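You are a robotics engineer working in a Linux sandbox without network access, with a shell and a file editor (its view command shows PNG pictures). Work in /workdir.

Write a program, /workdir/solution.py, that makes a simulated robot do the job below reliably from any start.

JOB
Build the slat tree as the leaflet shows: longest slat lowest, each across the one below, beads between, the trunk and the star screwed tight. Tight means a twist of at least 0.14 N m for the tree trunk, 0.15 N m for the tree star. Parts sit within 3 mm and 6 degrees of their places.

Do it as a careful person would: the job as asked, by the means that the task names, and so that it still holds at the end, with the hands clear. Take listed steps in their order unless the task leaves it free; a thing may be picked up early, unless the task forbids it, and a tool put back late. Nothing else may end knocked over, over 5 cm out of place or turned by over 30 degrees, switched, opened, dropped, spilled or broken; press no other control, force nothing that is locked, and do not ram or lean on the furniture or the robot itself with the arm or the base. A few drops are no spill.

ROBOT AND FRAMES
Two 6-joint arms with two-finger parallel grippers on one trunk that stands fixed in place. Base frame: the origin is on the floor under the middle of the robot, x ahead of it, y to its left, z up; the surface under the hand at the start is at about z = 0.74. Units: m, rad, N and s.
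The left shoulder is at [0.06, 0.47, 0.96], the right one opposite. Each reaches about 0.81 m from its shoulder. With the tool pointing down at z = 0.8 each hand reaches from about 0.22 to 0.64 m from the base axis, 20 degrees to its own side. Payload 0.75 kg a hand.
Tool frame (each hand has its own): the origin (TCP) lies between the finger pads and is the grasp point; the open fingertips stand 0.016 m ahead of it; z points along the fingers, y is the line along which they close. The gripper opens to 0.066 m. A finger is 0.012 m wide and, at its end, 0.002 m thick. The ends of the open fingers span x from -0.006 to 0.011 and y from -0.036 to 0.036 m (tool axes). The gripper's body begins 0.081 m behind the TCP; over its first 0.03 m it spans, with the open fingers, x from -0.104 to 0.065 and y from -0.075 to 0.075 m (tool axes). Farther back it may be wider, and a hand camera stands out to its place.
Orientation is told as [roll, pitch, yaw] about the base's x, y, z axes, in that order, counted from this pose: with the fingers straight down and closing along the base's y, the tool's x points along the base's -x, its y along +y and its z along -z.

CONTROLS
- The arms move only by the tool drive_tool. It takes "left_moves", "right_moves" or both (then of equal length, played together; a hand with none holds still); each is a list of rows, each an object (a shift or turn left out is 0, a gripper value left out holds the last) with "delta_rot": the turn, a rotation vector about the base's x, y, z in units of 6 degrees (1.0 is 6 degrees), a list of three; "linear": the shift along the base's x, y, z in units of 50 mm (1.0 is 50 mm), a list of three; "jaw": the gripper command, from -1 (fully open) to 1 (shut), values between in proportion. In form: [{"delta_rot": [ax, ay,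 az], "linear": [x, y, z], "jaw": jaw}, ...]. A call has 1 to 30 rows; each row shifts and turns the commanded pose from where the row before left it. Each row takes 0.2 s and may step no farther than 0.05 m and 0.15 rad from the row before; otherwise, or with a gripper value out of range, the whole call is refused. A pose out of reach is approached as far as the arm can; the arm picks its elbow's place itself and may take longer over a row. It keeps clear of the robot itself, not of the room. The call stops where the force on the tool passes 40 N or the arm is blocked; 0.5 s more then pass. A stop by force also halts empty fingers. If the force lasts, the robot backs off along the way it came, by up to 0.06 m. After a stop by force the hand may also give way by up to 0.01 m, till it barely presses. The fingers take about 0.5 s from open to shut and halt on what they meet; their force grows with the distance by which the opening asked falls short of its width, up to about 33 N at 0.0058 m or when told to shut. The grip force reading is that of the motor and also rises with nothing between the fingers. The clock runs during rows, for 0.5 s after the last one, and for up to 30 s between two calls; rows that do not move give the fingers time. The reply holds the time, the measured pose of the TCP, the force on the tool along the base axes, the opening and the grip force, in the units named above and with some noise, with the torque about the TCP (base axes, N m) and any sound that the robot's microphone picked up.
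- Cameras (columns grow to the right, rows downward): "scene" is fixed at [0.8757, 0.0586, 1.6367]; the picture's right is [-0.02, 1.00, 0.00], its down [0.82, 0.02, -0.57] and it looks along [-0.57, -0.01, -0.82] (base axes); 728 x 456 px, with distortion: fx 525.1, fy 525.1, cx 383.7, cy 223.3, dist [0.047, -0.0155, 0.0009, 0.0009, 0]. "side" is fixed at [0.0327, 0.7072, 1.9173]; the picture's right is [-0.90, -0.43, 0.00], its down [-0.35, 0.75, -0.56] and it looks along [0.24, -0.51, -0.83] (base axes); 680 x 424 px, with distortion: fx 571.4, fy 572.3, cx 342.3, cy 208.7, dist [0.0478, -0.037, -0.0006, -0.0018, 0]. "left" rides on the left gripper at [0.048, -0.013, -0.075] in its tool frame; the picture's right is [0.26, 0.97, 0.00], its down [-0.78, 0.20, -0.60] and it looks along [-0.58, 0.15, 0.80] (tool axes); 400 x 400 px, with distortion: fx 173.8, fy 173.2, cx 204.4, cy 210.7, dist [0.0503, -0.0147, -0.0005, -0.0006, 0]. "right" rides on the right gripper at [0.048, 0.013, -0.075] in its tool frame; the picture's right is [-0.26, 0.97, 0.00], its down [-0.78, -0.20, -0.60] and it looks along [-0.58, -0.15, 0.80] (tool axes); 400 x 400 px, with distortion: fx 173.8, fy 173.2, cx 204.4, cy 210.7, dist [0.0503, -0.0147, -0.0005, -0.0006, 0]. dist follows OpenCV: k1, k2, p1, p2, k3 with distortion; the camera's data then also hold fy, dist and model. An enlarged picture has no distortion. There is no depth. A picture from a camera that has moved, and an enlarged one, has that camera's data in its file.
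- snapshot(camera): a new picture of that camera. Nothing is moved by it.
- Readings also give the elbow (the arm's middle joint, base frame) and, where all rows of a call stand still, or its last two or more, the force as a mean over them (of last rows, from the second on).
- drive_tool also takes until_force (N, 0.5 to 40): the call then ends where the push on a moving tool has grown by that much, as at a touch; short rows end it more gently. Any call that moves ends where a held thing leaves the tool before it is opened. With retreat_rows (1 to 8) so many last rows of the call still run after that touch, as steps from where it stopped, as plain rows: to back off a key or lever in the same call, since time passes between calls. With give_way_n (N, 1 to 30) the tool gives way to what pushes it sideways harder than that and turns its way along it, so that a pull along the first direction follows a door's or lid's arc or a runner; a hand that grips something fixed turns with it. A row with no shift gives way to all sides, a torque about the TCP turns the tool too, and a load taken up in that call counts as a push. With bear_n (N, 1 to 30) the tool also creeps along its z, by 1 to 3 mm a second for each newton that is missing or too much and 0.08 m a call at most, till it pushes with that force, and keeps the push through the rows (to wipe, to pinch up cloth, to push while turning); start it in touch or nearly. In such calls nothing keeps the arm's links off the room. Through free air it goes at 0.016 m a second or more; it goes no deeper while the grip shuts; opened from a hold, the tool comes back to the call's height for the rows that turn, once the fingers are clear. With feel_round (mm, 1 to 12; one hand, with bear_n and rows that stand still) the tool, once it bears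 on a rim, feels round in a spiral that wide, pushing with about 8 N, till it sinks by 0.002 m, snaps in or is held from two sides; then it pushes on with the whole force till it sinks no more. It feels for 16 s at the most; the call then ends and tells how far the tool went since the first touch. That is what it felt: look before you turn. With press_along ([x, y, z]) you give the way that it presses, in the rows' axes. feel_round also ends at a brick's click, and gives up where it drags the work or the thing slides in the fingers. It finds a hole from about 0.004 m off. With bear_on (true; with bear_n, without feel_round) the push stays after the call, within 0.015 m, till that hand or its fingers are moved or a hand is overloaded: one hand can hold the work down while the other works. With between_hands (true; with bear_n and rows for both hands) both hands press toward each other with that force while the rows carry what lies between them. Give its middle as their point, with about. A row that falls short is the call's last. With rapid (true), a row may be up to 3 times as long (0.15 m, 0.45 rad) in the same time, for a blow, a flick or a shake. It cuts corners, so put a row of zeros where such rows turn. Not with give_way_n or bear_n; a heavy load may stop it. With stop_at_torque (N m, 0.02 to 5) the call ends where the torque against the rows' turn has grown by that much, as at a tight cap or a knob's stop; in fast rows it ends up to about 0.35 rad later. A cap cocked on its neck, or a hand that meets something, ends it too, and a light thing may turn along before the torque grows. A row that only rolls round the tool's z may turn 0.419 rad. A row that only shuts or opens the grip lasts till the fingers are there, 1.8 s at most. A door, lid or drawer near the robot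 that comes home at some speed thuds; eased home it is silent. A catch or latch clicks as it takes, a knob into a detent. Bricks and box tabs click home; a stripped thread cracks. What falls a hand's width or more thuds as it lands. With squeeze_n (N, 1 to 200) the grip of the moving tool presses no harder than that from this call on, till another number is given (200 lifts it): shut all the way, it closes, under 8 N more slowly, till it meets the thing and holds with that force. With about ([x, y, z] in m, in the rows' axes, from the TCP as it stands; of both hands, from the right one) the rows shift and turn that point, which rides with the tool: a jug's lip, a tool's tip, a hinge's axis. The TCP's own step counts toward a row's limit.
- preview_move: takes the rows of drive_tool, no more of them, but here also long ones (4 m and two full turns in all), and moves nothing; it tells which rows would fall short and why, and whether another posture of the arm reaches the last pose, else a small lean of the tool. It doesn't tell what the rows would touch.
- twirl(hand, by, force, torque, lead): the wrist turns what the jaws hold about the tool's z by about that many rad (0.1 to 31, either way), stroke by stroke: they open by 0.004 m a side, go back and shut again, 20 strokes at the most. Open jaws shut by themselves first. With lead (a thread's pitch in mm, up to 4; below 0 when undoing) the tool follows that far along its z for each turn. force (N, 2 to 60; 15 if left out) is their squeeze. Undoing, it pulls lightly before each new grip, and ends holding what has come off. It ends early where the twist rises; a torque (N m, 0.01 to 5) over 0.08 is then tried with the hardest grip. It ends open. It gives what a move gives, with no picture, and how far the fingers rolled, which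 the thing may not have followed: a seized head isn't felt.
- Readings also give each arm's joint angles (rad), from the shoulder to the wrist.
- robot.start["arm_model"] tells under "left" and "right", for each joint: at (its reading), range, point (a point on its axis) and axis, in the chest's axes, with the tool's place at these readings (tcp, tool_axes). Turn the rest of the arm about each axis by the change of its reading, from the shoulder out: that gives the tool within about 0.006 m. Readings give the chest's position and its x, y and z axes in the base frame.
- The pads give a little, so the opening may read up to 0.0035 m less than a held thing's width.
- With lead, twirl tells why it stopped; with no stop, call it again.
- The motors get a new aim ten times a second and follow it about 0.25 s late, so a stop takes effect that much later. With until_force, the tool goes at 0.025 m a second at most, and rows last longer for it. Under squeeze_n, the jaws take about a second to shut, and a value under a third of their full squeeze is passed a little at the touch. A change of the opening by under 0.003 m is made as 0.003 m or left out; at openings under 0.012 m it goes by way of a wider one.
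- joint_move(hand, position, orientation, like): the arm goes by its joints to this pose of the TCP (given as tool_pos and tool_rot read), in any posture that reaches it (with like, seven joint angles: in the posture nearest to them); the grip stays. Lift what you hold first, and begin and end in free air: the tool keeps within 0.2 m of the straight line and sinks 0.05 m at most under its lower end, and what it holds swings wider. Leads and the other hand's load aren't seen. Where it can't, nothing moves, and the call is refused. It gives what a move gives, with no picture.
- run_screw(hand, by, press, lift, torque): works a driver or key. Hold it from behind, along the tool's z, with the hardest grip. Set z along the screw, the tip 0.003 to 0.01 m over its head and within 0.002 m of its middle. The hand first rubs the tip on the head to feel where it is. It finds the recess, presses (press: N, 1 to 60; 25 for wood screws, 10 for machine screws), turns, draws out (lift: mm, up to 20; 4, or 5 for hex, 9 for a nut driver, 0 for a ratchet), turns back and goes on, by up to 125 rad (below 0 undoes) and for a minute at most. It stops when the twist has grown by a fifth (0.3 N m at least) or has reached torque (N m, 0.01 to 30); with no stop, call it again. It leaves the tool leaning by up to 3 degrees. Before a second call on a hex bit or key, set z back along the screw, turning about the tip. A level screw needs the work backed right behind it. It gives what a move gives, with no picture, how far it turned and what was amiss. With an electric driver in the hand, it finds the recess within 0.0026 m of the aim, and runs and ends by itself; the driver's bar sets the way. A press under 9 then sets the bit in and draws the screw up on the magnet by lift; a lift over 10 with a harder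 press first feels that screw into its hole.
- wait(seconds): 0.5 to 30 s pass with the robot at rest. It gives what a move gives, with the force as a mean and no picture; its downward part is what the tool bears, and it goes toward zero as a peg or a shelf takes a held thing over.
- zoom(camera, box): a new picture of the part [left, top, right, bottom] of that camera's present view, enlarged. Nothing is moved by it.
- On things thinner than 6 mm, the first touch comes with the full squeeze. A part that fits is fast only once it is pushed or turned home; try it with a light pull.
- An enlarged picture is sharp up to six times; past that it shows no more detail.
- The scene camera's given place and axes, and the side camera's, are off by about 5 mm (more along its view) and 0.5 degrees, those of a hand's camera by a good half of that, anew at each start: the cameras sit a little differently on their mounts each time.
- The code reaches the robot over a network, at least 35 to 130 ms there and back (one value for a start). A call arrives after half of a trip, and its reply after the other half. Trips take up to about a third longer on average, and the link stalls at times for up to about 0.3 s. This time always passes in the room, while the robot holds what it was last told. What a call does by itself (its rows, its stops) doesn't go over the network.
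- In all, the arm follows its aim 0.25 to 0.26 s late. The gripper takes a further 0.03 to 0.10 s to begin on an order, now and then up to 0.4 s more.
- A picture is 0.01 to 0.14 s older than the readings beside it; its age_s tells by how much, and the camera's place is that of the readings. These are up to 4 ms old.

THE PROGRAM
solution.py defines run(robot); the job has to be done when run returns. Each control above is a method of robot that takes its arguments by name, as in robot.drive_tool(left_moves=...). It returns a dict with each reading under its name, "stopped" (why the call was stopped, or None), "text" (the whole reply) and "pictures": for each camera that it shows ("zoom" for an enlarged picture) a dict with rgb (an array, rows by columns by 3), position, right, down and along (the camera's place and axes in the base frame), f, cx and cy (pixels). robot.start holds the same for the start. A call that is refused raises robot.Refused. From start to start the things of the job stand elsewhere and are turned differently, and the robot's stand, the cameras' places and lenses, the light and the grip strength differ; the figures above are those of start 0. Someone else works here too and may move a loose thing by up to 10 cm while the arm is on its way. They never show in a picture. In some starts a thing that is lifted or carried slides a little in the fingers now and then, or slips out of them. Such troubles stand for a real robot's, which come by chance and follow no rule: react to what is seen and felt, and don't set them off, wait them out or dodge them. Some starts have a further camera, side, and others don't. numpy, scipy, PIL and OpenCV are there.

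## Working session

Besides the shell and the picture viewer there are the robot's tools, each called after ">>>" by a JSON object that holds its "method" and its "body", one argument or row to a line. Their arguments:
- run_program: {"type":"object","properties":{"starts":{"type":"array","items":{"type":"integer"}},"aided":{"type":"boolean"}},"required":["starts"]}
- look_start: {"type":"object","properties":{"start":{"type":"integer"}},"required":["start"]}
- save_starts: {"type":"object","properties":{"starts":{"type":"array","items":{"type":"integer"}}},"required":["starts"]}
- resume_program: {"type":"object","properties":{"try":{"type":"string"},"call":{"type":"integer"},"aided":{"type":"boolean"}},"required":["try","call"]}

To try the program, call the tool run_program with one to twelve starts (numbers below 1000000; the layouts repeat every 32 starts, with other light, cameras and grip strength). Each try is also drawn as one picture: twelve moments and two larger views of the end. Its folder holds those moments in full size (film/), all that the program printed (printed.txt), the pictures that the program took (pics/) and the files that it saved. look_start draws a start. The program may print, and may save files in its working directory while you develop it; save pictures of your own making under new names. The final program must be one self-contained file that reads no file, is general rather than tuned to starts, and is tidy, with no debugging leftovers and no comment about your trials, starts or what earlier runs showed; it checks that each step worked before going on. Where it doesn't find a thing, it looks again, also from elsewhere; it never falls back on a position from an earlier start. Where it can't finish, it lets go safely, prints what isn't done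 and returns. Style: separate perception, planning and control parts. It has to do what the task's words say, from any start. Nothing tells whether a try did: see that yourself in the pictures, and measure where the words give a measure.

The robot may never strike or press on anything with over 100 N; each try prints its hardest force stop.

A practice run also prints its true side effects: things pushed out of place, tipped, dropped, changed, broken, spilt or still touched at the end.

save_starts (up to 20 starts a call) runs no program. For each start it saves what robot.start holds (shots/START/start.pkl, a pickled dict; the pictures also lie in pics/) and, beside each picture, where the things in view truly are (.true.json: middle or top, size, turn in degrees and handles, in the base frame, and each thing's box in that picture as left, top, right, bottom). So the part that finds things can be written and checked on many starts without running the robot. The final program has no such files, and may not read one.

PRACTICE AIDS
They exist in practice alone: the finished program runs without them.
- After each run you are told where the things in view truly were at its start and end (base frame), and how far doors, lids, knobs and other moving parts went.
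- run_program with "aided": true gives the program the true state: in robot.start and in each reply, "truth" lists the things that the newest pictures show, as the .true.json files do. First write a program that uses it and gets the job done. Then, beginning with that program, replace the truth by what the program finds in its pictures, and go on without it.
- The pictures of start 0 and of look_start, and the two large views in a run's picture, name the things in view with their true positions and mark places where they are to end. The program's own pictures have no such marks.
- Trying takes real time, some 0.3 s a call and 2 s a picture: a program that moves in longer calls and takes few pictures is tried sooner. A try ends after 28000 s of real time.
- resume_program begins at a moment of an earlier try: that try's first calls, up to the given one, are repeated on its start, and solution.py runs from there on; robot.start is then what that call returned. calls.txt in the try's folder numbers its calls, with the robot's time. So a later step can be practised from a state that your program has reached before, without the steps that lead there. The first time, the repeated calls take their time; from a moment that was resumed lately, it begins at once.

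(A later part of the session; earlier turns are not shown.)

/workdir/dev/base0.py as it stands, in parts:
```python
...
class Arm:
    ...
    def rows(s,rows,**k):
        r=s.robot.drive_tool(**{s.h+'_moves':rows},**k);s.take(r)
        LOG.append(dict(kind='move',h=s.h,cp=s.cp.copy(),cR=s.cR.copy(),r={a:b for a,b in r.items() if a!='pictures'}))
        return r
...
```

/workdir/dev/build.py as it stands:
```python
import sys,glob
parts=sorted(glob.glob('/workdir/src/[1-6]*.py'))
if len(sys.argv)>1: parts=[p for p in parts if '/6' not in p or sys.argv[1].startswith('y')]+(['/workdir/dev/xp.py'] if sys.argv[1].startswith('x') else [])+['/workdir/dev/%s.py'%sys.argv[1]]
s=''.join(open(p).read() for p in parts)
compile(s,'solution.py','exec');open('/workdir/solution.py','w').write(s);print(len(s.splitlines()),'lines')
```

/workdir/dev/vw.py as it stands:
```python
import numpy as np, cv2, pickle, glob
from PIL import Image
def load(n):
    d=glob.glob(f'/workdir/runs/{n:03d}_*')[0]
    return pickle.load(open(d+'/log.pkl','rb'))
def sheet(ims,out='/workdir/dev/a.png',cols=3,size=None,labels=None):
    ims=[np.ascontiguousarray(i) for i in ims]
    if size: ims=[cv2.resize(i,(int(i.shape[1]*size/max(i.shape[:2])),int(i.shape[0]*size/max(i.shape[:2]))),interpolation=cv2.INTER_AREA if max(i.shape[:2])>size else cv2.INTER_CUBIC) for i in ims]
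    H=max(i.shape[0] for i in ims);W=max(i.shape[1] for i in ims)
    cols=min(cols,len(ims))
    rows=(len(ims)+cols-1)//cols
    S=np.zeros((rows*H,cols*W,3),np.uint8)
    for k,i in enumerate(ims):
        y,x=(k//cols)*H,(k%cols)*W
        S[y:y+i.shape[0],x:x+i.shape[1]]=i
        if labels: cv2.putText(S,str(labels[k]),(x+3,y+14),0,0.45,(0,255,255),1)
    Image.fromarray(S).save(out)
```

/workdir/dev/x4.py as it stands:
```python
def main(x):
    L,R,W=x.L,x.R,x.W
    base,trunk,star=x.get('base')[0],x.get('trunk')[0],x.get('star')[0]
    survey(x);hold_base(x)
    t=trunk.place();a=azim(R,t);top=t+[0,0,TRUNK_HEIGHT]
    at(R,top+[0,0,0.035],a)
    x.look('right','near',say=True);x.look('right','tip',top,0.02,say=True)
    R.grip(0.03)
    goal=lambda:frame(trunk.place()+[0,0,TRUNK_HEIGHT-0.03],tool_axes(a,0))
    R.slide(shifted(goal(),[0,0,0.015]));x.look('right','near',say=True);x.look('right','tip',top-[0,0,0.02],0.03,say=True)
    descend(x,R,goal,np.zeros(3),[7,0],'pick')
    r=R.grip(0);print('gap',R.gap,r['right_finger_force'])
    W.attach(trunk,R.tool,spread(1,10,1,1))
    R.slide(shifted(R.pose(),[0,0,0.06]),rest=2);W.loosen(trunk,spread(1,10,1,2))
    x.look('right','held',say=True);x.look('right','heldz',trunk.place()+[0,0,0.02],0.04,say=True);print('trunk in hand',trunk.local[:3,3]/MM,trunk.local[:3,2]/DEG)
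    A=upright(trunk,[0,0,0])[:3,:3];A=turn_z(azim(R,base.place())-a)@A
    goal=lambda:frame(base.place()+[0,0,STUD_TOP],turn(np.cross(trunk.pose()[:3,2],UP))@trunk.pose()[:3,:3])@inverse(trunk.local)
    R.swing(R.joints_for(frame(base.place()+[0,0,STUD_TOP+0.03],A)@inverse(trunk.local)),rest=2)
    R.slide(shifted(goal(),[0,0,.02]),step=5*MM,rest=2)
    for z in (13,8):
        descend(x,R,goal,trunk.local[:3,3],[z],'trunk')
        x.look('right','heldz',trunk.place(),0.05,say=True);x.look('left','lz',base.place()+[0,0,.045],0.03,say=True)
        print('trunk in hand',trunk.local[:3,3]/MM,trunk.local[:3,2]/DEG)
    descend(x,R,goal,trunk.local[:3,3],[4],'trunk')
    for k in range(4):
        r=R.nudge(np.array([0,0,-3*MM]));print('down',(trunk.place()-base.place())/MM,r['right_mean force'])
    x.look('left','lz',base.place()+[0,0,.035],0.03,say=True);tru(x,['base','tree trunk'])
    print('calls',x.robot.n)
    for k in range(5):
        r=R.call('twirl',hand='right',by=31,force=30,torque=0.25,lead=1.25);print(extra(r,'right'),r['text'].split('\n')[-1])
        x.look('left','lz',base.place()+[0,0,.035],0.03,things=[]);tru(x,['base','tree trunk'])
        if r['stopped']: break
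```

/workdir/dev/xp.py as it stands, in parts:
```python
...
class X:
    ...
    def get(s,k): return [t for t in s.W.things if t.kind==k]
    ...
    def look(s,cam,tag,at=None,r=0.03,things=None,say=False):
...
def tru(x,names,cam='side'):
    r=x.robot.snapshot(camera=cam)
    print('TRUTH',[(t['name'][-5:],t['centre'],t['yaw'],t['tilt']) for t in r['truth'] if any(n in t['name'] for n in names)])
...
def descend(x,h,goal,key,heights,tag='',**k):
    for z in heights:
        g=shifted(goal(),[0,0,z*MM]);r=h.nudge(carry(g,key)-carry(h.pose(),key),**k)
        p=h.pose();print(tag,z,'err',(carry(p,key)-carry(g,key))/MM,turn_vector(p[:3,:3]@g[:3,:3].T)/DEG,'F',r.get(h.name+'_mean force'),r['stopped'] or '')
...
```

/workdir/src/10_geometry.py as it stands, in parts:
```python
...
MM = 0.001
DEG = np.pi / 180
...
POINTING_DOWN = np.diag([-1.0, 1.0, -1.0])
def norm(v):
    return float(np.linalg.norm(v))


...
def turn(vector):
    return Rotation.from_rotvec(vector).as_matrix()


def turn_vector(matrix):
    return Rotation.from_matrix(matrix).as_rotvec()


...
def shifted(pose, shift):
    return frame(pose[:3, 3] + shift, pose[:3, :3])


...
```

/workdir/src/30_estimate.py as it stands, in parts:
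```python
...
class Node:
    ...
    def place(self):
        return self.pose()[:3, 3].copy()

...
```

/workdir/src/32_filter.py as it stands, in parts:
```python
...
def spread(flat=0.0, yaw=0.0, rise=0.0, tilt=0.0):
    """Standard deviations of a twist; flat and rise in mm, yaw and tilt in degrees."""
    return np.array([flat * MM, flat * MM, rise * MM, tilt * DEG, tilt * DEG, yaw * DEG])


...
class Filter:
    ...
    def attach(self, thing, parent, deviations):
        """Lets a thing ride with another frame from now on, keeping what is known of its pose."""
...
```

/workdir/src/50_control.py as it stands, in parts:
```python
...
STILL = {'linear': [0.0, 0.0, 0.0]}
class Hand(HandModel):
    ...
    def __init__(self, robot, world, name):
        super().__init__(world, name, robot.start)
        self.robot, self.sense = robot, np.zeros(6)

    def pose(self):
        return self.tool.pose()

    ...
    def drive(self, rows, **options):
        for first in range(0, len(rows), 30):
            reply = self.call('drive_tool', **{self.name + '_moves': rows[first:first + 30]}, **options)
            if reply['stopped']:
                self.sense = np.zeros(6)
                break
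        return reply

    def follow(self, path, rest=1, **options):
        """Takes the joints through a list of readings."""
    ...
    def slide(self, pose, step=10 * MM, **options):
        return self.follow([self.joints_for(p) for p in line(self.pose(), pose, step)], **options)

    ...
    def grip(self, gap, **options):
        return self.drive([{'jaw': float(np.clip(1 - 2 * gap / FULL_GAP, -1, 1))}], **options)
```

View /workdir/start0/pics/000_scene.png

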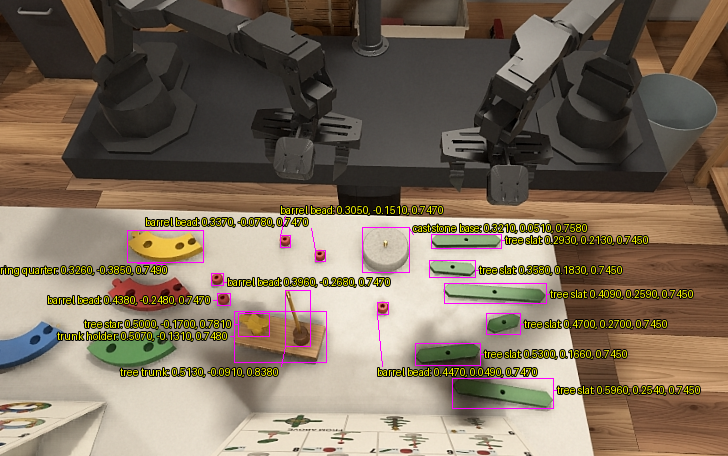

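```bash
cd /workdir/dev; cat > q.py <<'E'
from lib import *
D=load(13)
for e in D['log']:
    if e['kind']=='move' and e['call']=='twirl': print(e['r']['text'])
P=[e for e in D['log'] if e['kind']=='pic' and e['n']>=55]
sheet([e['pic']['rgb'] for e in P],cols=3,size=450,labels=[e['n'] for e in P])
E
python q.py
```

```text
clock: 174.7
left_tool_pos: [0.3534, 0.006, 0.7835]
left_tool_rot: [-0.11, -1.038, -0.794]
left_contact_force: [0.6, 0.0, 17.7]
left_mean force: [-0.24, 0.56, 17.97]
left_still pressing with: 15
left_ft_torque: [-0.23, 0.34, 0.0]
left_finger_gap: 0.0439
left_finger_force: 0.1
left_joint angles: [1.045, 0.702, 0.0, 1.96, -2.939, 0.567, 3.098]
left_elbow: [0.1801, 0.263, 1.151]
right_tool_pos: [0.358, -0.0176, 0.9193]
right_tool_rot: [0.035, 0.009, -1.59]
right_contact_force: [1.0, 2.0, 0.6]
right_mean force: [1.15, 2.03, 1.48]
right_ft_torque: [-0.12, 0.14, 0.0]
right_finger_gap: 0.0518
right_finger_force: 0.1
right_joint angles: [0.998, 0.698, 0.0, 0.981, -0.024, 1.436, 2.592]
right_elbow: [0.1889, -0.27, 1.1512]
chest position: [-0.0002, -0.0002, 0.9602]
chest axes: [[1.0, 0.0, 0.0002], [0.0, 1.0, 0.0], [-0.0002, 0.0, 1.0]]
fingers rolled: 7.069
strokes: 8
clock: 256.6
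left_tool_pos: [0.3538, 0.0052, 0.7834]
left_tool_rot: [-0.108, -1.042, -0.796]
left_contact_force: [-0.2, 0.1, 17.3]
left_still pressing with: 15
left_ft_torque: [-0.36, 0.31, 0.02]
left_finger_gap: 0.0439
left_finger_force: 0.0
left_joint angles: [1.047, 0.705, 0.0, 1.958, -2.939, 0.572, 3.096]
left_elbow: [0.1799, 0.2622, 1.15]
right_tool_pos: [0.3572, -0.0167, 0.9511]
right_tool_rot: [0.024, -0.013, -1.1]
right_contact_force: [-3.5, -5.1, -3.4]
right_ft_torque: [0.2, -0.03, -0.01]
right_finger_gap: 0.0659
right_finger_force: 0.1
right_joint angles: [0.998, 0.702, 0.0, 0.869, -0.023, 1.557, 2.098]
right_elbow: [0.189, -0.2689, 1.1509]
chest position: [-0.0002, -0.0002, 0.9602]
chest axes: [[1.0, 0.0, 0.0002], [0.0, 1.0, 0.0], [-0.0002, 0.0, 1.0]]
stopped: the force on the tool changed by as much as was asked; the commanded pose is now the measured one
fingers rolled: 4.398
strokes: 3
```

View /workdir/dev/a.png

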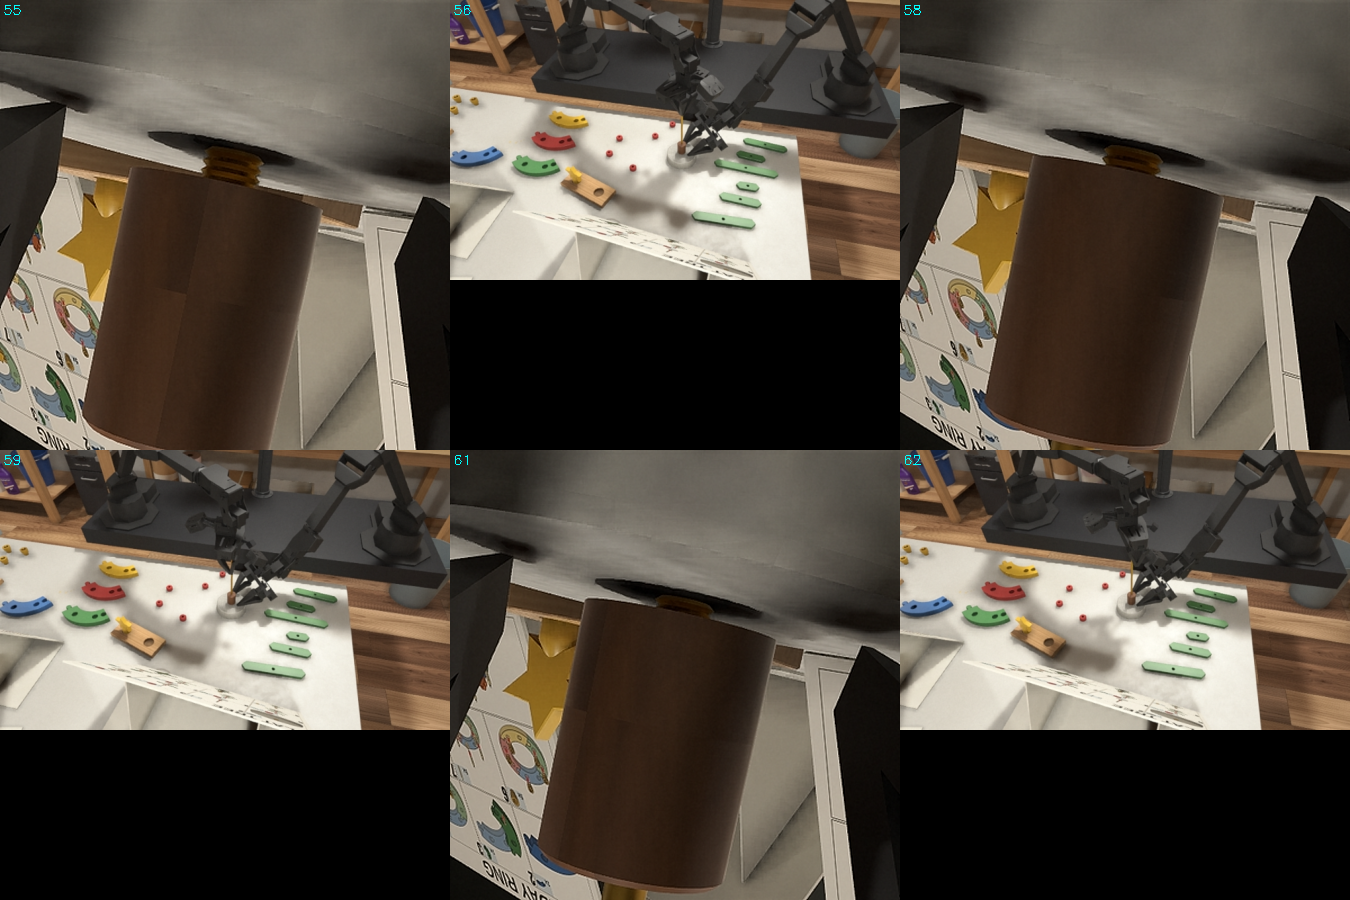

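```bash
cd /workdir; python - <<'E'
import re
s=open('src/50_control.py').read()
s=s.replace("""        self.robot, self.sense = robot, np.zeros(6)
""","""        self.robot, self.sense = robot, np.zeros(6)
        self.aim = POINTING_DOWN        # the commanded axes
""")
s=s.replace("""            if reply['stopped']:
                self.sense = np.zeros(6)
                break
""","""            if reply['stopped']:
                self.sense, self.aim = np.zeros(6), self.reading[:3, :3]
                break
            for step in rows[first:first + 30]:
                self.aim = turn(6 * DEG * np.array(step.get('delta_rot', (0, 0, 0)))) @ self.aim
""")
s+='''
    def roll(self, angle, step=0.4, rest=1, **options):
        """Turns the last joint alone; positive is clockwise as the hand sees it."""
        count = int(np.ceil(abs(angle) / step))
        spin = {'delta_rot': (self.aim[:, 2] * angle / count / (6 * DEG)).tolist()}
        return self.drive([spin] * count + [STILL] * rest, **options)
'''
open('src/50_control.py','w').write(s)
x=open('dev/x4.py').read()
x=x[:x.index("    print('calls',x.robot.n)")]
x=x.replace("    descend(x,R,goal,np.zeros(3),[7,0],'pick')","    descend(x,R,goal,np.zeros(3),[7,0,-2],'pick')")
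x+='''    print(x.robot.preview_move(right_moves=[STILL])['text'])
    print('aim',turn_vector(R.aim@R.reading[:3,:3].T)/DEG,'q',R.arm.read)
    W.attach(trunk,base,spread(.3,10,1,.5))
    def state(tag,r): print(tag,'q5 %.2f'%R.arm.read[5],'T',r['right_ft_torque'],'F',r['right_contact_force'],'off',(R.pose()[:3,3]-base.place())/MM,'gap',R.gap,r['stopped'] or '')
    done=False
    for k in range(7):
        R.grip(0.018);r=R.roll(-2.6-R.arm.read[5],rest=2);state('back',r)
        r=R.grip(0);state('shut',r)
        for j in range(6):
            r=R.roll(0.85,step=0.3 if k<3 else 0.15,rest=2);state(' fw',r)
            if abs(r['right_ft_torque'][2])>0.3: done=True;break
        x.look('left','lz',base.place()+[0,0,.035],0.03,things=[]);tru(x,['base','tree trunk'])
        if done: break
    R.grip(0.018);R.slide(shifted(R.pose(),[0,0,.06]));L.slide(shifted(L.pose(),[0,0,.01]));L.slide(shifted(L.pose(),[0,.08,.04]))
'''
open('dev/x6.py','w').write(x.replace(',say=True',''))
E
python dev/build.py x6; grep -h -A12 'tree trunk' shots/19/pics/*side.true.json | head -40
```

```text
1030 lines
{"time_s": 0.0, "things": [{"name": "cast stone base", "centre": [0.357, -0.018, 0.758], "size": [0.094, 0.094, 0.037], "yaw": -49.0, "tilt": 0, "foot_top_z": [0.74, 0.777], "box": [327, 216, 372, 257]}, {"name": "tree slat", "centre": [0.366, 0.179, 0.745], "size": [0.19, 0.024, 0.011], "yaw": -94.0, "tilt": 0, "foot_top_z": [0.74, 0.751], "box": [399, 241, 496, 271]}, {"name": "barrel bead", "centre": [0.221, -0.077, 0.747], "size": [0.021, 0.021, 0.015], "yaw": -161.0, "tilt": 0, "foot_top_z": [0.74, 0.755], "box": [332, 184, 341, 193]}, {"name": "tree slat", "centre": [0.549, 0.13, 0.745], "size": [0.165, 0.024, 0.011], "yaw": -88.0, "tilt": 0, "foot_top_z": [0.74, 0.751], "box": [365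, 319, 462, 348]}, {"name": "barrel bead", "centre": [0.288, -0.121, 0.747], "size": [0.021, 0.021, 0.015], "yaw": 62.0, "tilt": 0, "foot_top_z": [0.74, 0.755], "box": [305, 201, 315, 211]}, {"name": "tree slat", "centre": [0.255, 0.235, 0.745], "size": [0.14, 0.024, 0.011], "yaw": -97.0, "tilt": 0, "foot_top_z": [0.74, 0.751], "box": [442, 209, 510, 232]}, {"name": "barrel bead", "centre": [0.322, -0.233, 0.747], "size": [0.021, 0.021, 0.015], "yaw": 144.0, "tilt": 0, "foot_top_z": [0.74, 0.755], "box": [251, 204, 261, 214]}, {"name": "tree slat", "centre": [0.48, 0.17, 0.745], "size": [0.115, 0.024, 0.011], "yaw": -93.0, "tilt": 0, "foot_top_z": [0.74, 0.751], "box": [406, 291, 471, 316]}, {"name": "barrel bead", "centre": [0.433, -0.152, 0.747], "size": [0.021, 0.021, 0.015], "yaw": -178.0, "tilt": 0, "foot_top_z": [0.74, 0.755], "box": [271, 249, 282, 260]}, {"name": "tree slat", "centre": [0.314, 0.193, 0.745], "size": [0.09, 0.024, 0.011], "yaw": -97.0, "tilt": 0, "foot_top_z": [0.74, 0.751], "box": [432, 228, 477, 248]}, {"name": "barrel bead", "centre": [0.392, -0.242, 0.747], "size": [0.021, 0.021, 0.015], "yaw": -155.0, "tilt": 0, "foot_top_z": [0.74, 0.755], "box": [236, 227, 246, 238]}, {"name": "tree slat", "centre": [0.43, 0.188, 0.745], "size": [0.065, 0.024, 0.011], "yaw": -89.0, "tilt": 0, "foot_top_z": [0.74, 0.751], "box": [432, 275, 468, 291]}, {"name": "tree trunk", "centre": [0.54, -0.215, 0.838], "size": [0.026, 0.026, 0.186], "yaw": 161.0, "tilt": 0, "foot_top_z": [0.745, 0.931], "box": [202, 225, 232, 298]}, {"name": "tree star", "centre": [0.514, -0.291, 0.781], "size": [0.053, 0.022, 0.067], "yaw": -109.0, "tilt": 0, "foot_top_z": [0.748, 0.815], "box": [174, 251, 199, 278]}, {"name": "trunk holder", "centre": [0.527, -0.253, 0.748], "size": [0.15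, 0.06, 0.016], "yaw": -109.0, "tilt": 0, "foot_top_z": [0.74, 0.756], "box": [166, 255, 251, 317]}, {"name": "ring quarter", "centre": [0.276, -0.435, 0.749], "size": [0.148, 0.062, 0.018], "yaw": -92.0, "tilt": 0, "foot_top_z": [0.74, 0.758], "box": [149, 168, 209, 195]}]}
```

>>> {"method": "run_program", "body": {
  "starts": [19],
  "aided": true
}}

```text
start 19: the program ran to its end; ended at 228 s after 139 calls; force stops 0; side effects: none; picture: runs/014_start19/film.png
truly, at the start (base frame, m): cast stone base middle [0.357, -0.018, 0.758], turned -49.0 degrees; tree slat middle [0.366, 0.179, 0.745], turned -94.0 degrees; barrel bead middle [0.221, -0.077, 0.747], turned -161.0 degrees; tree slat middle [0.549, 0.13, 0.745], turned -88.0 degrees; barrel bead middle [0.288, -0.121, 0.747], turned 62.0 degrees; tree slat middle [0.255, 0.235, 0.745], turned -97.0 degrees; barrel bead middle [0.322, -0.233, 0.747], turned 144.0 degrees; tree slat middle [0.48, 0.17, 0.745], turned -93.0 degrees; barrel bead middle [0.433, -0.152, 0.747], turned -178.0 degrees; tree slat middle [0.314, 0.193, 0.745], turned -97.0 degrees; barrel bead middle [0.392, -0.242, 0.747], turned -155.0 degrees; tree slat middle [0.43, 0.188, 0.745], turned -89.0 degrees; tree trunk middle [0.54, -0.215, 0.838], turned 161.0 degrees; tree star middle [0.514, -0.291, 0.781], turned -109.0 degrees; trunk holder middle [0.527, -0.253, 0.748], turned -109.0 degrees; ring quarter middle [0.276, -0.435, 0.749], turned -92.0 degrees
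truly, at the end (base frame, m): cast stone base middle [0.361, -0.021, 0.758], turned -54.0 degrees; tree slat middle [0.366, 0.179, 0.745], turned -94.0 degrees; barrel bead middle [0.221, -0.077, 0.747], turned -161.0 degrees; tree slat middle [0.549, 0.13, 0.745], turned -88.0 degrees; barrel bead middle [0.288, -0.121, 0.747], turned 62.0 degrees; tree slat middle [0.255, 0.235, 0.745], turned -97.0 degrees; barrel bead middle [0.322, -0.233, 0.747], turned 144.0 degrees; tree slat middle [0.48, 0.17, 0.745], turned -93.0 degrees; barrel bead middle [0.433, -0.152, 0.747], turned -178.0 degrees; tree slat middle [0.314, 0.193, 0.745], turned -97.0 degrees; barrel bead middle [0.392, -0.242, 0.747], turned -155.0 degrees; tree slat middle [0.43, 0.188, 0.745], turned -89.0 degrees; tree trunk middle [0.361, -0.021, 0.858], turned -10.0 degrees; tree star middle [0.514, -0.291, 0.781], turned -108.0 degrees; trunk holder middle [0.527, -0.253, 0.748], turned -108.0 degrees; leaflet middle [0.721, -0.015, 0.873], turned -96.0 degrees
, 0.12, -0.02] F [3.7, 4.9, 1.2] off [  1.87  -2.12 191.15] gap 0.0176 
shut q5 -2.60 T [0.06, -0.14, -0.05] F [-3.0, -5.0, 0.8] off [  2.77  -3.12 190.94] gap 0.0047 
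 fw q5 -1.76 T [-0.29, 0.12, 0.07] F [3.1, 4.1, 2.5] off [  2.67  -3.01 190.75] gap 0.0047 
 fw q5 -0.91 T [-0.24, 0.1, 0.04] F [0.1, -0.1, -0.3] off [  2.57  -2.81 190.65] gap 0.0047 
 fw q5 -0.06 T [-0.17, 0.1, 0.01] F [5.3, 8.2, 4.4] off [  3.08  -2.61 190.44] gap 0.0047 
 fw q5 0.80 T [-0.29, 0.14, 0.03] F [6.5, 9.9, 6.6] off [  3.18  -2.71 190.43] gap 0.0047 
 fw q5 1.65 T [-0.28, 0.18, 0.05] F [2.5, 3.5, 3.9] off [  2.88  -3.12 190.32] gap 0.0047 
 fw q5 2.50 T [-0.15, 0.19, 0.03] F [0.2, -1.1, 1.0] off [  2.48  -3.41 190.12] gap 0.0047 
TRUTH [(' base', [0.36, -0.021, 0.758], -54.0, 0), ('trunk', [0.36, -0.021, 0.859], -96.0, 0)]
back q5 -2.60 T [-0.04, -0.04, -0.02] F [-1.6, -3.1, 1.0] off [  2.67  -1.83 192.62] gap 0.0176 
shut q5 -2.60 T [-0.3, 0.13, 0.01] F [4.1, 5.8, 5.3] off [  3.37  -2.63 192.42] gap 0.0047 
 fw q5 -1.76 T [-0.12, -0.14, 0.07] F [-2.9, -4.2, 0.8] off [  3.37  -3.13 192.43] gap 0.0047 
 fw q5 -0.91 T [0.01, -0.11, 0.07] F [-5.7, -9.1, 1.3] off [  2.66  -3.42 192.24] gap 0.0047 
 fw q5 -0.06 T [0.12, -0.06, -0.01] F [-1.0, -1.2, 2.3] off [  2.87  -3.02 192.04] gap 0.0047 
 fw q5 0.80 T [-0.16, 0.09, 0.02] F [-0.5, -0.7, 1.9] off [  2.68  -3.11 191.93] gap 0.0047 
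 fw q5 1.65 T [-0.27, 0.16, 0.01] F [0.8, 0.6, 1.3] off [  2.57  -3.12 191.72] gap 0.0047 
 fw q5 2.50 T [-0.16, 0.2, 0.05] F [3.3, 3.7, 3.5] off [  2.78  -2.82 191.62] gap 0.0047 
TRUTH [(' base', [0.361, -0.021, 0.758], -54.0, 0), ('trunk', [0.361, -0.02, 0.858], -6.0, 0)]
back q5 -2.59 T [0.05, -0.03, 0.01] F [-0.6, -1.2, 0.8] off [  2.57  -1.64 194.01] gap 0.0176 
shut q5 -2.59 T [0.12, -0.12, 0.01] F [-5.8, -9.8, -0.1] off [  3.06  -2.94 193.72] gap 0.0047 
 fw q5 -1.75 T [0.01, -0.1, 0.03] F [-7.0, -11.2, 0.1] off [  4.16  -3.74 193.62] gap 0.0047 
 fw q5 -0.90 T [0.03, -0.13, 0.04] F [-5.3, -10.4, -0.7] off [  2.66  -2.93 193.73] gap 0.0047 
 fw q5 -0.06 T [-0.24, -0.04, 0.06] F [4.6, 6.0, 6.0] off [  3.27  -2.13 193.63] gap 0.0047 
 fw q5 0.81 T [0.0, -0.13, -0.01] F [0.9, -1.3, 1.3] off [  4.87  -2.73 192.9 ] gap 0.0047 
 fw q5 1.65 T [-0.02, -0.04, 0.07] F [0.6, -1.9, 2.3] off [  5.16  -4.33 192.51] gap 0.0047 
 fw q5 2.51 T [-0.2, 0.17, 0.02] F [0.2, 0.1, 4.1] off [  2.67  -3.23 192.52] gap 0.0047 
TRUTH [(' base', [0.361, -0.021, 0.758], -54.0, 0), ('trunk', [0.361, -0.02, 0.858], -10.0, 0)]
```

```bash
cd /workdir; cut -c1-170 runs/014*/printed.txt | sed -n 4,200p
```

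```text
held err [ 3.69 -8.01  1.35] [-1.84 -2.21  2.88]
le near jump 1.0mm 0.13deg ba9 sl9 be9 be8 tr9 st7 ho8
le stud jump 0.6mm 0.15deg ba7 be6 tr9 st9 ho9
pick 7 err [-0.62 -0.33 -0.12] [-0.26  0.46  0.06] F [14.52, 7.82, -0.13] 
pick 0 err [1.1  0.66 6.97] [ 0.03 -0.1   0.05] F [8.37, 5.02, 0.45] 
pick -2 err [0.27 0.08 0.2 ] [ 0.03 -0.1   0.02] F [10.22, 5.41, 0.35] 
gap 0.0047 29.5
trunk in hand [  0.39  -0.19 152.78] [ -0.17   0.05 -57.3 ]
trunk 13 err [0.77 0.73 2.21] [ 0.27  0.24 -0.09] F [7.64, 12.12, 1.26] 
trunk in hand [  0.41  -0.2  152.82] [ -0.18   0.04 -57.3 ]
trunk 8 err [-0.43 -1.2  -3.06] [ 0.12  0.43 -0.04] F [8.64, 13.63, 0.42] 
trunk in hand [  0.42  -0.21 152.76] [ -0.18   0.04 -57.3 ]
trunk 4 err [-0.45 -1.35  1.37] [0.15 0.42 0.01] F [2.79, 4.73, -1.63] 
down [ 0.83  0.43 40.55] [6.33, 10.2, 0.61]
down [ 0.84  0.35 38.55] [6.71, 10.48, 0.9]
down [ 0.76  0.07 36.15] [6.47, 10.58, 0.75]
down [ 0.77 -0.21 33.85] [6.19, 9.75, 0.39]
TRUTH [(' base', [0.357, -0.018, 0.758], -49.0, 0), ('trunk', [0.358, -0.019, 0.869], -170.0, 1)]
every row is in reach
aim [ 1.6  -1.27 -0.38] q [ 0.99 -0.67  0.75 -0.01  1.47 -0.  ]
back q5 -2.59 T [-0.15, 0.0, 0.03] F [2.8, 4.8, -0.1] off [  1.09  -3.27 184.48] gap 0.0176 
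shut q5 -2.59 T [0.13, 0.01, -0.01] F [0.8, 1.7, 0.5] off [ -0.9   -1.68 184.98] gap 0.0047 
 fw q5 -1.75 T [-0.09, 0.11, 0.01] F [1.9, 4.1, 0.0] off [  0.4   -2.08 186.09] gap 0.0047 
 fw q5 -0.90 T [-0.09, 0.14, 0.01] F [3.2, 5.3, -0.6] off [  0.7   -1.59 186.38] gap 0.0047 
 fw q5 -0.05 T [-0.28, 0.03, 0.05] F [5.7, 9.5, 0.1] off [  1.3   -1.19 186.06] gap 0.0047 
 fw q5 0.80 T [-0.14, 0.03, 0.0] F [6.6, 9.9, 0.6] off [  1.7   -1.59 185.95] gap 0.0047 
 fw q5 1.65 T [0.15, -0.12, 0.03] F [-1.5, -2.2, 0.5] off [  0.51  -1.39 184.75] gap 0.0047 
 fw q5 2.50 T [-0.11, 0.11, 0.02] F [2.0, 3.4, 0.1] off [  0.59  -3.19 184.74] gap 0.0047 
TRUTH [(' base', [0.359, -0.021, 0.759], -54.0, 0), ('trunk', [0.359, -0.021, 0.863], -98.0, 0)]
back q5 -2.60 T [-0.12, 0.13, -0.04] F [2.4, 3.5, -1.2] off [ -0.01  -2.58 186.17] gap 0.0176 
shut q5 -2.60 T [-0.08, 0.04, -0.01] F [0.5, 2.2, 0.8] off [  0.89  -3.58 186.16] gap 0.0047 
 fw q5 -1.76 T [-0.04, -0.1, 0.06] F [-2.9, -3.4, 0.1] off [  0.79  -2.69 186.16] gap 0.0047 
 fw q5 -0.91 T [0.07, -0.16, 0.05] F [-0.3, -0.9, 0.5] off [  1.4   -2.18 186.16] gap 0.0047 
 fw q5 -0.06 T [0.19, -0.18, 0.0] F [-0.8, -2.5, -0.4] off [  2.4   -2.68 186.16] gap 0.0047 
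 fw q5 0.79 T [-0.16, -0.06, -0.02] F [1.5, 1.7, 0.3] off [  2.99  -3.19 185.84] gap 0.0047 
 fw q5 1.64 T [-0.02, -0.11, 0.04] F [-1.2, -3.1, 0.4] off [  2.79  -3.99 185.85] gap 0.0047 
 fw q5 2.49 T [0.13, -0.17, 0.05] F [-5.9, -9.8, -3.3] off [  2.08  -4.38 185.66] gap 0.0047 
TRUTH [(' base', [0.36, -0.021, 0.759], -54.0, 0), ('trunk', [0.36, -0.021, 0.862], -6.0, 0)]
back q5 -2.59 T [-0.1, 0.06, -0.02] F [-1.4, -1.1, -1.4] off [  0.69  -2.1  188.56] gap 0.0176 
shut q5 -2.60 T [0.13, -0.18, 0.02] F [-7.0, -11.0, -2.2] off [  1.58  -3.49 187.76] gap 0.0047 
 fw q5 -1.76 T [0.0, -0.15, 0.03] F [-6.3, -9.8, -1.5] off [  1.98  -3.29 187.66] gap 0.0047 
 fw q5 -0.91 T [-0.18, -0.06, 0.07] F [-0.7, -1.9, 0.2] off [  2.28  -3.09 187.57] gap 0.0047 
 fw q5 -0.06 T [0.11, -0.13, 0.05] F [0.5, -0.1, 0.1] off [  2.49  -3.09 187.36] gap 0.0047 
 fw q5 0.80 T [-0.1, -0.17, 0.08] F [-0.3, 0.9, -0.5] off [  2.48  -3.19 187.26] gap 0.0047 
 fw q5 1.65 T [-0.07, 0.23, 0.03] F [2.0, 3.5, 0.3] off [  2.38  -3.3  187.04] gap 0.0047 
 fw q5 2.50 T [-0.1, -0.1, 0.04] F [0.9, 1.6, 1.2] off [  2.48  -3.4  186.84] gap 0.0047 
TRUTH [(' base', [0.36, -0.021, 0.758], -54.0, 0), ('trunk', [0.36, -0.021, 0.861], 84.0, 0)]
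back q5 -2.60 T [-0.17, 0.08, 0.05] F [5.0, 7.4, 1.7] off [  1.59  -1.51 189.64] gap 0.0176 
shut q5 -2.60 T [-0.02, -0.07, -0.05] F [-0.1, 0.4, -0.6] off [  2.98  -2.91 189.34] gap 0.0047 
 fw q5 -1.75 T [0.01, 0.0, 0.02] F [1.5, 1.1, 1.4] off [  2.87  -3.01 189.35] gap 0.0047 
 fw q5 -0.91 T [0.14, -0.13, 0.06] F [-3.6, -4.8, -0.3] off [  2.57  -3.4  189.16] gap 0.0047 
 fw q5 -0.06 T [-0.16, 0.1, 0.03] F [5.0, 6.8, 5.0] off [  2.48  -3.1  188.96] gap 0.0047 
 fw q5 0.80 T [-0.26, 0.17, 0.06] F [5.6, 6.3, 4.6] off [  2.38  -2.8  188.85] gap 0.0047 
 fw q5 1.64 T [-0.06, 0.01, -0.01] F [0.4, -0.1, -0.8] off [  2.28  -2.8  188.74] gap 0.0047 
 fw q5 2.49 T [0.21, -0.13, 0.02] F [-7.4, -11.1, -1.2] off [  2.28  -2.91 188.74] gap 0.0047 
TRUTH [(' base', [0.36, -0.021, 0.759], -54.0, 0), ('trunk', [0.36, -0.021, 0.86], 174.0, 0)]
back q5 -2.60 T [-0.16, 0.12, -0.02] F [3.7, 4.9, 1.2] off [  1.87  -2.12 191.15] gap 0.0176 
shut q5 -2.60 T [0.06, -0.14, -0.05] F [-3.0, -5.0, 0.8] off [  2.77  -3.12 190.94] gap 0.0047 
 fw q5 -1.76 T [-0.29, 0.12, 0.07] F [3.1, 4.1, 2.5] off [  2.67  -3.01 190.75] gap 0.0047 
 fw q5 -0.91 T [-0.24, 0.1, 0.04] F [0.1, -0.1, -0.3] off [  2.57  -2.81 190.65] gap 0.0047 
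 fw q5 -0.06 T [-0.17, 0.1, 0.01] F [5.3, 8.2, 4.4] off [  3.08  -2.61 190.44] gap 0.0047 
 fw q5 0.80 T [-0.29, 0.14, 0.03] F [6.5, 9.9, 6.6] off [  3.18  -2.71 190.43] gap 0.0047 
 fw q5 1.65 T [-0.28, 0.18, 0.05] F [2.5, 3.5, 3.9] off [  2.88  -3.12 190.32] gap 0.0047 
 fw q5 2.50 T [-0.15, 0.19, 0.03] F [0.2, -1.1, 1.0] off [  2.48  -3.41 190.12] gap 0.0047 
TRUTH [(' base', [0.36, -0.021, 0.758], -54.0, 0), ('trunk', [0.36, -0.021, 0.859], -96.0, 0)]
back q5 -2.60 T [-0.04, -0.04, -0.02] F [-1.6, -3.1, 1.0] off [  2.67  -1.83 192.62] gap 0.0176 
shut q5 -2.60 T [-0.3, 0.13, 0.01] F [4.1, 5.8, 5.3] off [  3.37  -2.63 192.42] gap 0.0047 
 fw q5 -1.76 T [-0.12, -0.14, 0.07] F [-2.9, -4.2, 0.8] off [  3.37  -3.13 192.43] gap 0.0047 
 fw q5 -0.91 T [0.01, -0.11, 0.07] F [-5.7, -9.1, 1.3] off [  2.66  -3.42 192.24] gap 0.0047 
 fw q5 -0.06 T [0.12, -0.06, -0.01] F [-1.0, -1.2, 2.3] off [  2.87  -3.02 192.04] gap 0.0047 
 fw q5 0.80 T [-0.16, 0.09, 0.02] F [-0.5, -0.7, 1.9] off [  2.68  -3.11 191.93] gap 0.0047 
 fw q5 1.65 T [-0.27, 0.16, 0.01] F [0.8, 0.6, 1.3] off [  2.57  -3.12 191.72] gap 0.0047 
 fw q5 2.50 T [-0.16, 0.2, 0.05] F [3.3, 3.7, 3.5] off [  2.78  -2.82 191.62] gap 0.0047 
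TRUTH [(' base', [0.361, -0.021, 0.758], -54.0, 0), ('trunk', [0.361, -0.02, 0.858], -6.0, 0)]
back q5 -2.59 T [0.05, -0.03, 0.01] F [-0.6, -1.2, 0.8] off [  2.57  -1.64 194.01] gap 0.0176 
shut q5 -2.59 T [0.12, -0.12, 0.01] F [-5.8, -9.8, -0.1] off [  3.06  -2.94 193.72] gap 0.0047 
 fw q5 -1.75 T [0.01, -0.1, 0.03] F [-7.0, -11.2, 0.1] off [  4.16  -3.74 193.62] gap 0.0047 
 fw q5 -0.90 T [0.03, -0.13, 0.04] F [-5.3, -10.4, -0.7] off [  2.66  -2.93 193.73] gap 0.0047 
 fw q5 -0.06 T [-0.24, -0.04, 0.06] F [4.6, 6.0, 6.0] off [  3.27  -2.13 193.63] gap 0.0047 
 fw q5 0.81 T [0.0, -0.13, -0.01] F [0.9, -1.3, 1.3] off [  4.87  -2.73 192.9 ] gap 0.0047 
 fw q5 1.65 T [-0.02, -0.04, 0.07] F [0.6, -1.9, 2.3] off [  5.16  -4.33 192.51] gap 0.0047 
 fw q5 2.51 T [-0.2, 0.17, 0.02] F [0.2, 0.1, 4.1] off [  2.67  -3.23 192.52] gap 0.0047 
TRUTH [(' base', [0.361, -0.021, 0.758], -54.0, 0), ('trunk', [0.361, -0.02, 0.858], -10.0, 0)]
```

```bash
cd /workdir/dev; cat > q.py <<'E'
from lib import *
D=load(14)
P=[e for e in D['log'] if e['kind']=='pic' and e['n']>=57 and e['cam']=='left']
sheet([e['pic']['rgb'][::-1,::-1] for e in P],cols=4,size=340,labels=[e['n'] for e in P])
E
python q.py
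```

```text
(no output)
```

View /workdir/dev/a.png

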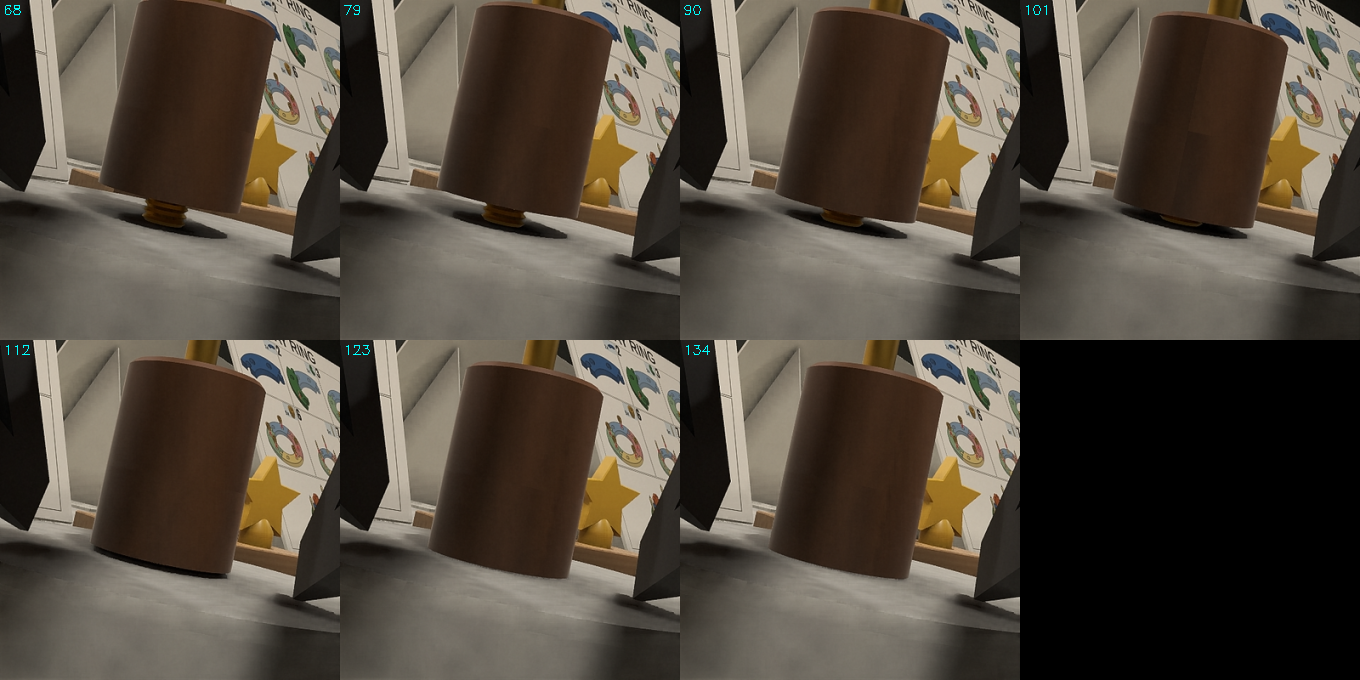

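```bash
cd /workdir/dev; cat > q.py <<'E'
from lib import *
D=load(14)
for e in D['log']:
    if e['n'] in(57,58,59,60,61,62,133) and e['kind']=='move': print(e['n'],e['call'],str(e['args'])[:200])
E
python q.py; sed -n 130,140p ../runs/014*/calls.txt
```

```text
58 preview_move {'right_moves': [{'linear': [0.0, 0.0, 0.0]}]}
59 drive_tool {'right_moves': [{'jaw': 0.4545454545454546}]}
60 drive_tool {'right_moves': [{'delta_rot': [-0.14153822124925258, -0.12926133827974004, 3.536838753851292]}, {'delta_rot': [-0.14153822124925258, -0.12926133827974004, 3.536838753851292]}, {'delta_rot': [-0.14153
61 drive_tool {'right_moves': [{'jaw': 1.0}]}
62 drive_tool {'right_moves': [{'delta_rot': [0.10811617317566878, 0.09873828504429406, -2.7016693288267652]}, {'delta_rot': [0.10811617317566878, 0.09873828504429406, -2.7016693288267652]}, {'delta_rot': [0.108116
133 drive_tool {'right_moves': [{'delta_rot': [0.05405808658783429, 0.04936914252214724, -1.3508346644133855]}, {'delta_rot': [0.05405808658783429, 0.04936914252214724, -1.3508346644133855]}, {'delta_rot': [0.054058
130 215.2 s drive_tool
131 217.4 s drive_tool
132 219.6 s drive_tool
133 221.8 s drive_tool
134 221.9 s zoom
135 222.1 s snapshot
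136 223.1 s drive_tool
137 225.2 s drive_tool
138 226.4 s drive_tool
139 227.8 s drive_tool
```

```bash
cd /workdir; cat > solution.py <<'E'
import numpy as np
Z=np.array([0.05405808658783429, 0.04936914252214724, -1.3508346644133855]);Z/=np.linalg.norm(Z)
def run(robot):
    def roll(a,step,**k):
        n=int(np.ceil(abs(a)/step));return robot.drive_tool(right_moves=[dict(delta_rot=(Z*a/n/np.radians(6)).tolist())]*n,**k)
    def say(t,r): print(t,'q5',r['right_joint angles'][6],'T',r['right_ft_torque'][2],r['right_tool_pos'],r['right_finger_force'],(r['stopped'] or '')[:60])
    def tru():
        r=robot.snapshot(camera='side');print([(t['name'][-5:],t['centre'],t['yaw']) for t in r['truth'] if t['name'] in('cast stone base','tree trunk')])
    r=robot.drive_tool(right_moves=[dict(jaw=.45)]);say('open',r)
    r=roll(-4.5,.4);say('back',r)
    r=robot.drive_tool(right_moves=[dict(jaw=1)]);say('shut',r)
    for T in(.3,.2,.14,.1,.07,.04):
        r=roll(.6,.05,stop_at_torque=T);say(T,r)
    tru()
    r=robot.twirl(hand='right',by=3,force=60,torque=.2,lead=1.25);say('twirl',r);print(r['text'][-300:]);tru()
E
```

```text
(no output)
```

>>> {"method": "resume_program", "body": {
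  "try": "014_start19",
  "call": 133,
  "aided": true
}}

```text
start 19: the program ran to its end; ended at 288 s after 12 calls; force stops 0; side effects: wj tree base is still touched; picture: runs/015_start19/film.png
truly, at the start (base frame, m): cast stone base middle [0.357, -0.018, 0.758], turned -49.0 degrees; tree slat middle [0.366, 0.179, 0.745], turned -94.0 degrees; barrel bead middle [0.221, -0.077, 0.747], turned -161.0 degrees; tree slat middle [0.549, 0.13, 0.745], turned -88.0 degrees; barrel bead middle [0.288, -0.121, 0.747], turned 62.0 degrees; tree slat middle [0.255, 0.235, 0.745], turned -97.0 degrees; barrel bead middle [0.322, -0.233, 0.747], turned 144.0 degrees; tree slat middle [0.48, 0.17, 0.745], turned -93.0 degrees; barrel bead middle [0.433, -0.152, 0.747], turned -178.0 degrees; tree slat middle [0.314, 0.193, 0.745], turned -97.0 degrees; barrel bead middle [0.392, -0.242, 0.747], turned -155.0 degrees; tree slat middle [0.43, 0.188, 0.745], turned -89.0 degrees; tree trunk middle [0.54, -0.215, 0.838], turned 161.0 degrees; tree star middle [0.514, -0.291, 0.781], turned -109.0 degrees; trunk holder middle [0.527, -0.253, 0.748], turned -109.0 degrees; ring quarter middle [0.276, -0.435, 0.749], turned -92.0 degrees
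truly, at the end (base frame, m): cast stone base middle [0.361, -0.021, 0.758], turned -54.0 degrees; tree slat middle [0.366, 0.179, 0.745], turned -94.0 degrees; barrel bead middle [0.221, -0.077, 0.747], turned -161.0 degrees; tree slat middle [0.549, 0.13, 0.745], turned -88.0 degrees; barrel bead middle [0.288, -0.121, 0.747], turned 62.0 degrees; tree slat middle [0.255, 0.235, 0.745], turned -97.0 degrees; barrel bead middle [0.322, -0.233, 0.747], turned 144.0 degrees; tree slat middle [0.48, 0.17, 0.745], turned -93.0 degrees; barrel bead middle [0.433, -0.152, 0.747], turned -178.0 degrees; tree slat middle [0.314, 0.193, 0.745], turned -97.0 degrees; barrel bead middle [0.392, -0.242, 0.747], turned -155.0 degrees; tree slat middle [0.43, 0.188, 0.745], turned -89.0 degrees; tree trunk middle [0.361, -0.021, 0.858], turned -10.0 degrees; tree star middle [0.514, -0.291, 0.781], turned -108.0 degrees; trunk holder middle [0.527, -0.253, 0.748], turned -108.0 degrees; leaflet middle [0.721, -0.015, 0.873], turned -96.0 degrees
open q5 2.506 T 0.0 [0.3612, -0.0174, 0.9298] 0.1 
back q5 -1.984 T 0.01 [0.3602, -0.0184, 0.9318] 0.0 
shut q5 -1.99 T 0.0 [0.3603, -0.0185, 0.9317] 29.3 
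0.3 q5 -1.398 T 0.08 [0.3599, -0.0182, 0.9317] 29.0 
0.2 q5 -0.798 T 0.03 [0.3604, -0.0179, 0.9317] 29.1 
0.14 q5 -0.199 T 0.05 [0.3611, -0.0177, 0.9315] 29.2 
0.1 q5 0.398 T 0.04 [0.3616, -0.0182, 0.931] 29.5 
0.07 q5 0.993 T 0.05 [0.3616, -0.0186, 0.9308] 28.6 
0.04 q5 1.597 T 0.1 [0.3609, -0.0193, 0.9308] 28.8 
[(' base', [0.361, -0.02, 0.758], -54.0), ('trunk', [0.361, -0.021, 0.858], -10.0)]
twirl q5 2.356 T -0.04 [0.3602, -0.0194, 0.9319] 0.0 
ght_finger_gap: 0.0115
right_finger_force: 0.0
right_joint angles: [0.988, 0.696, 0.0, 0.942, -0.012, 1.482, 2.356]
right_elbow: [0.1911, -0.271, 1.1519]
chest position: [-0.0002, -0.0002, 0.9602]
chest axes: [[1.0, 0.0, 0.0002], [0.0, 1.0, 0.0], [-0.0002, 0.0, 1.0]]
fingers rolled: 3.002
strokes: 5
[(' base', [0.361, -0.021, 0.758], -54.0), ('trunk', [0.361, -0.021, 0.858], -10.0)]
```

```bash
cd /workdir; df -h . | tail -1; du -sh runs/014*; ls runs/014*/pics | head -8; cat runs/014*/pics/$(ls runs/014*/pics | grep -v true | grep json | tail -3 | head -1); ls -la runs/014*; cat runs/015*/calls.txt | tail -15; python - <<'E'
import pickle
s=pickle.load(open('/workdir/shots/19/start.pkl','rb'))
print(s['arm_model']['left']['range'])
print(s['text'][-600:] if 'text' in s else s.keys())
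E
```

```text
/dev/vda        252G  1.9G   80G   3% /
40M	runs/014_start19
000_left.json
000_left.png
000_right.json
000_right.png
000_scene.json
000_scene.png
000_side.json
000_side.png
{"position": [0.9631, 0.0962, 1.4539], "right": [-0.2079, 0.9781, 0.0], "down": [0.6938, 0.1475, -0.7049], "along": [-0.6895, -0.1466, -0.7093], "f": 452.8, "cx": 342.3, "cy": 208.7, "fy": 453.5, "dist": [0.0478, -0.037, -0.0006, -0.0018, 0], "model": "radial", "age_s": 0.108}total 25684
drwxr-xr-x  4 agent agent     4096 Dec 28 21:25 .
drwxr-xr-x 15 agent agent     4096 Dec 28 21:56 ..
-rw-r--r--  1 agent agent     2885 Jan  1  1970 calls.txt
drwxr-xr-x  2 agent agent     4096 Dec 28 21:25 film
-rw-r--r--  1 agent agent  1406019 Jan  1  1970 film.png
-rw-r--r--  1 agent agent 24805973 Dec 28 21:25 log.pkl
drwxr-xr-x  2 agent agent     4096 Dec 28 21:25 pics
-rw-r--r--  1 agent agent     7283 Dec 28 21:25 printed.txt
-rw-r--r--  1 agent agent    50813 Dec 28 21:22 solution.py
131 217.4 s drive_tool
132 219.6 s drive_tool
133 221.8 s drive_tool
134 222.8 s drive_tool
135 225.9 s drive_tool
136 226.9 s drive_tool
137 229.9 s drive_tool
138 232.9 s drive_tool
139 236.0 s drive_tool
140 239.0 s drive_tool
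141 242.0 s drive_tool
142 245.1 s drive_tool
143 245.2 s snapshot
144 287.7 s twirl
145 287.8 s snapshot
[[-3.05433, 3.05433], [-1.81514, 1.22173], [0.0, 0.0], [0.03491, 3.10669], [-3.05433, 3.05433], [-1.8326, 2.19911], [-3.05433, 3.05433]]
left_ft_torque: [-0.02, -0.02, 0.0]
left_finger_gap: 0.0659
left_finger_force: 0.0
left_joint angles: [0.913, 0.318, 0.0, 1.278, 0.002, 1.564, 0.908]
left_elbow: [0.152, 0.351, 1.2259]
right_tool_pos: [0.3194, -0.1502, 1.0333]
right_tool_rot: [-0.012, 0.009, 0.003]
right_contact_force: [0.5, 0.0, 0.3]
right_ft_torque: [-0.01, 0.02, 0.01]
right_finger_gap: 0.0659
right_finger_force: 0.0
right_joint angles: [0.89, 0.19, 0.0, 1.415, 0.0, 1.552, 0.885]
right_elbow: [0.132, -0.381, 1.2431]
chest position: [-0.0, -0.0002, 0.9602]
chest axes: [[1.0, -0.0004, 0.0], [0.0004, 1.0, 0.0], [0.0, 0.0, 1.0]]
```

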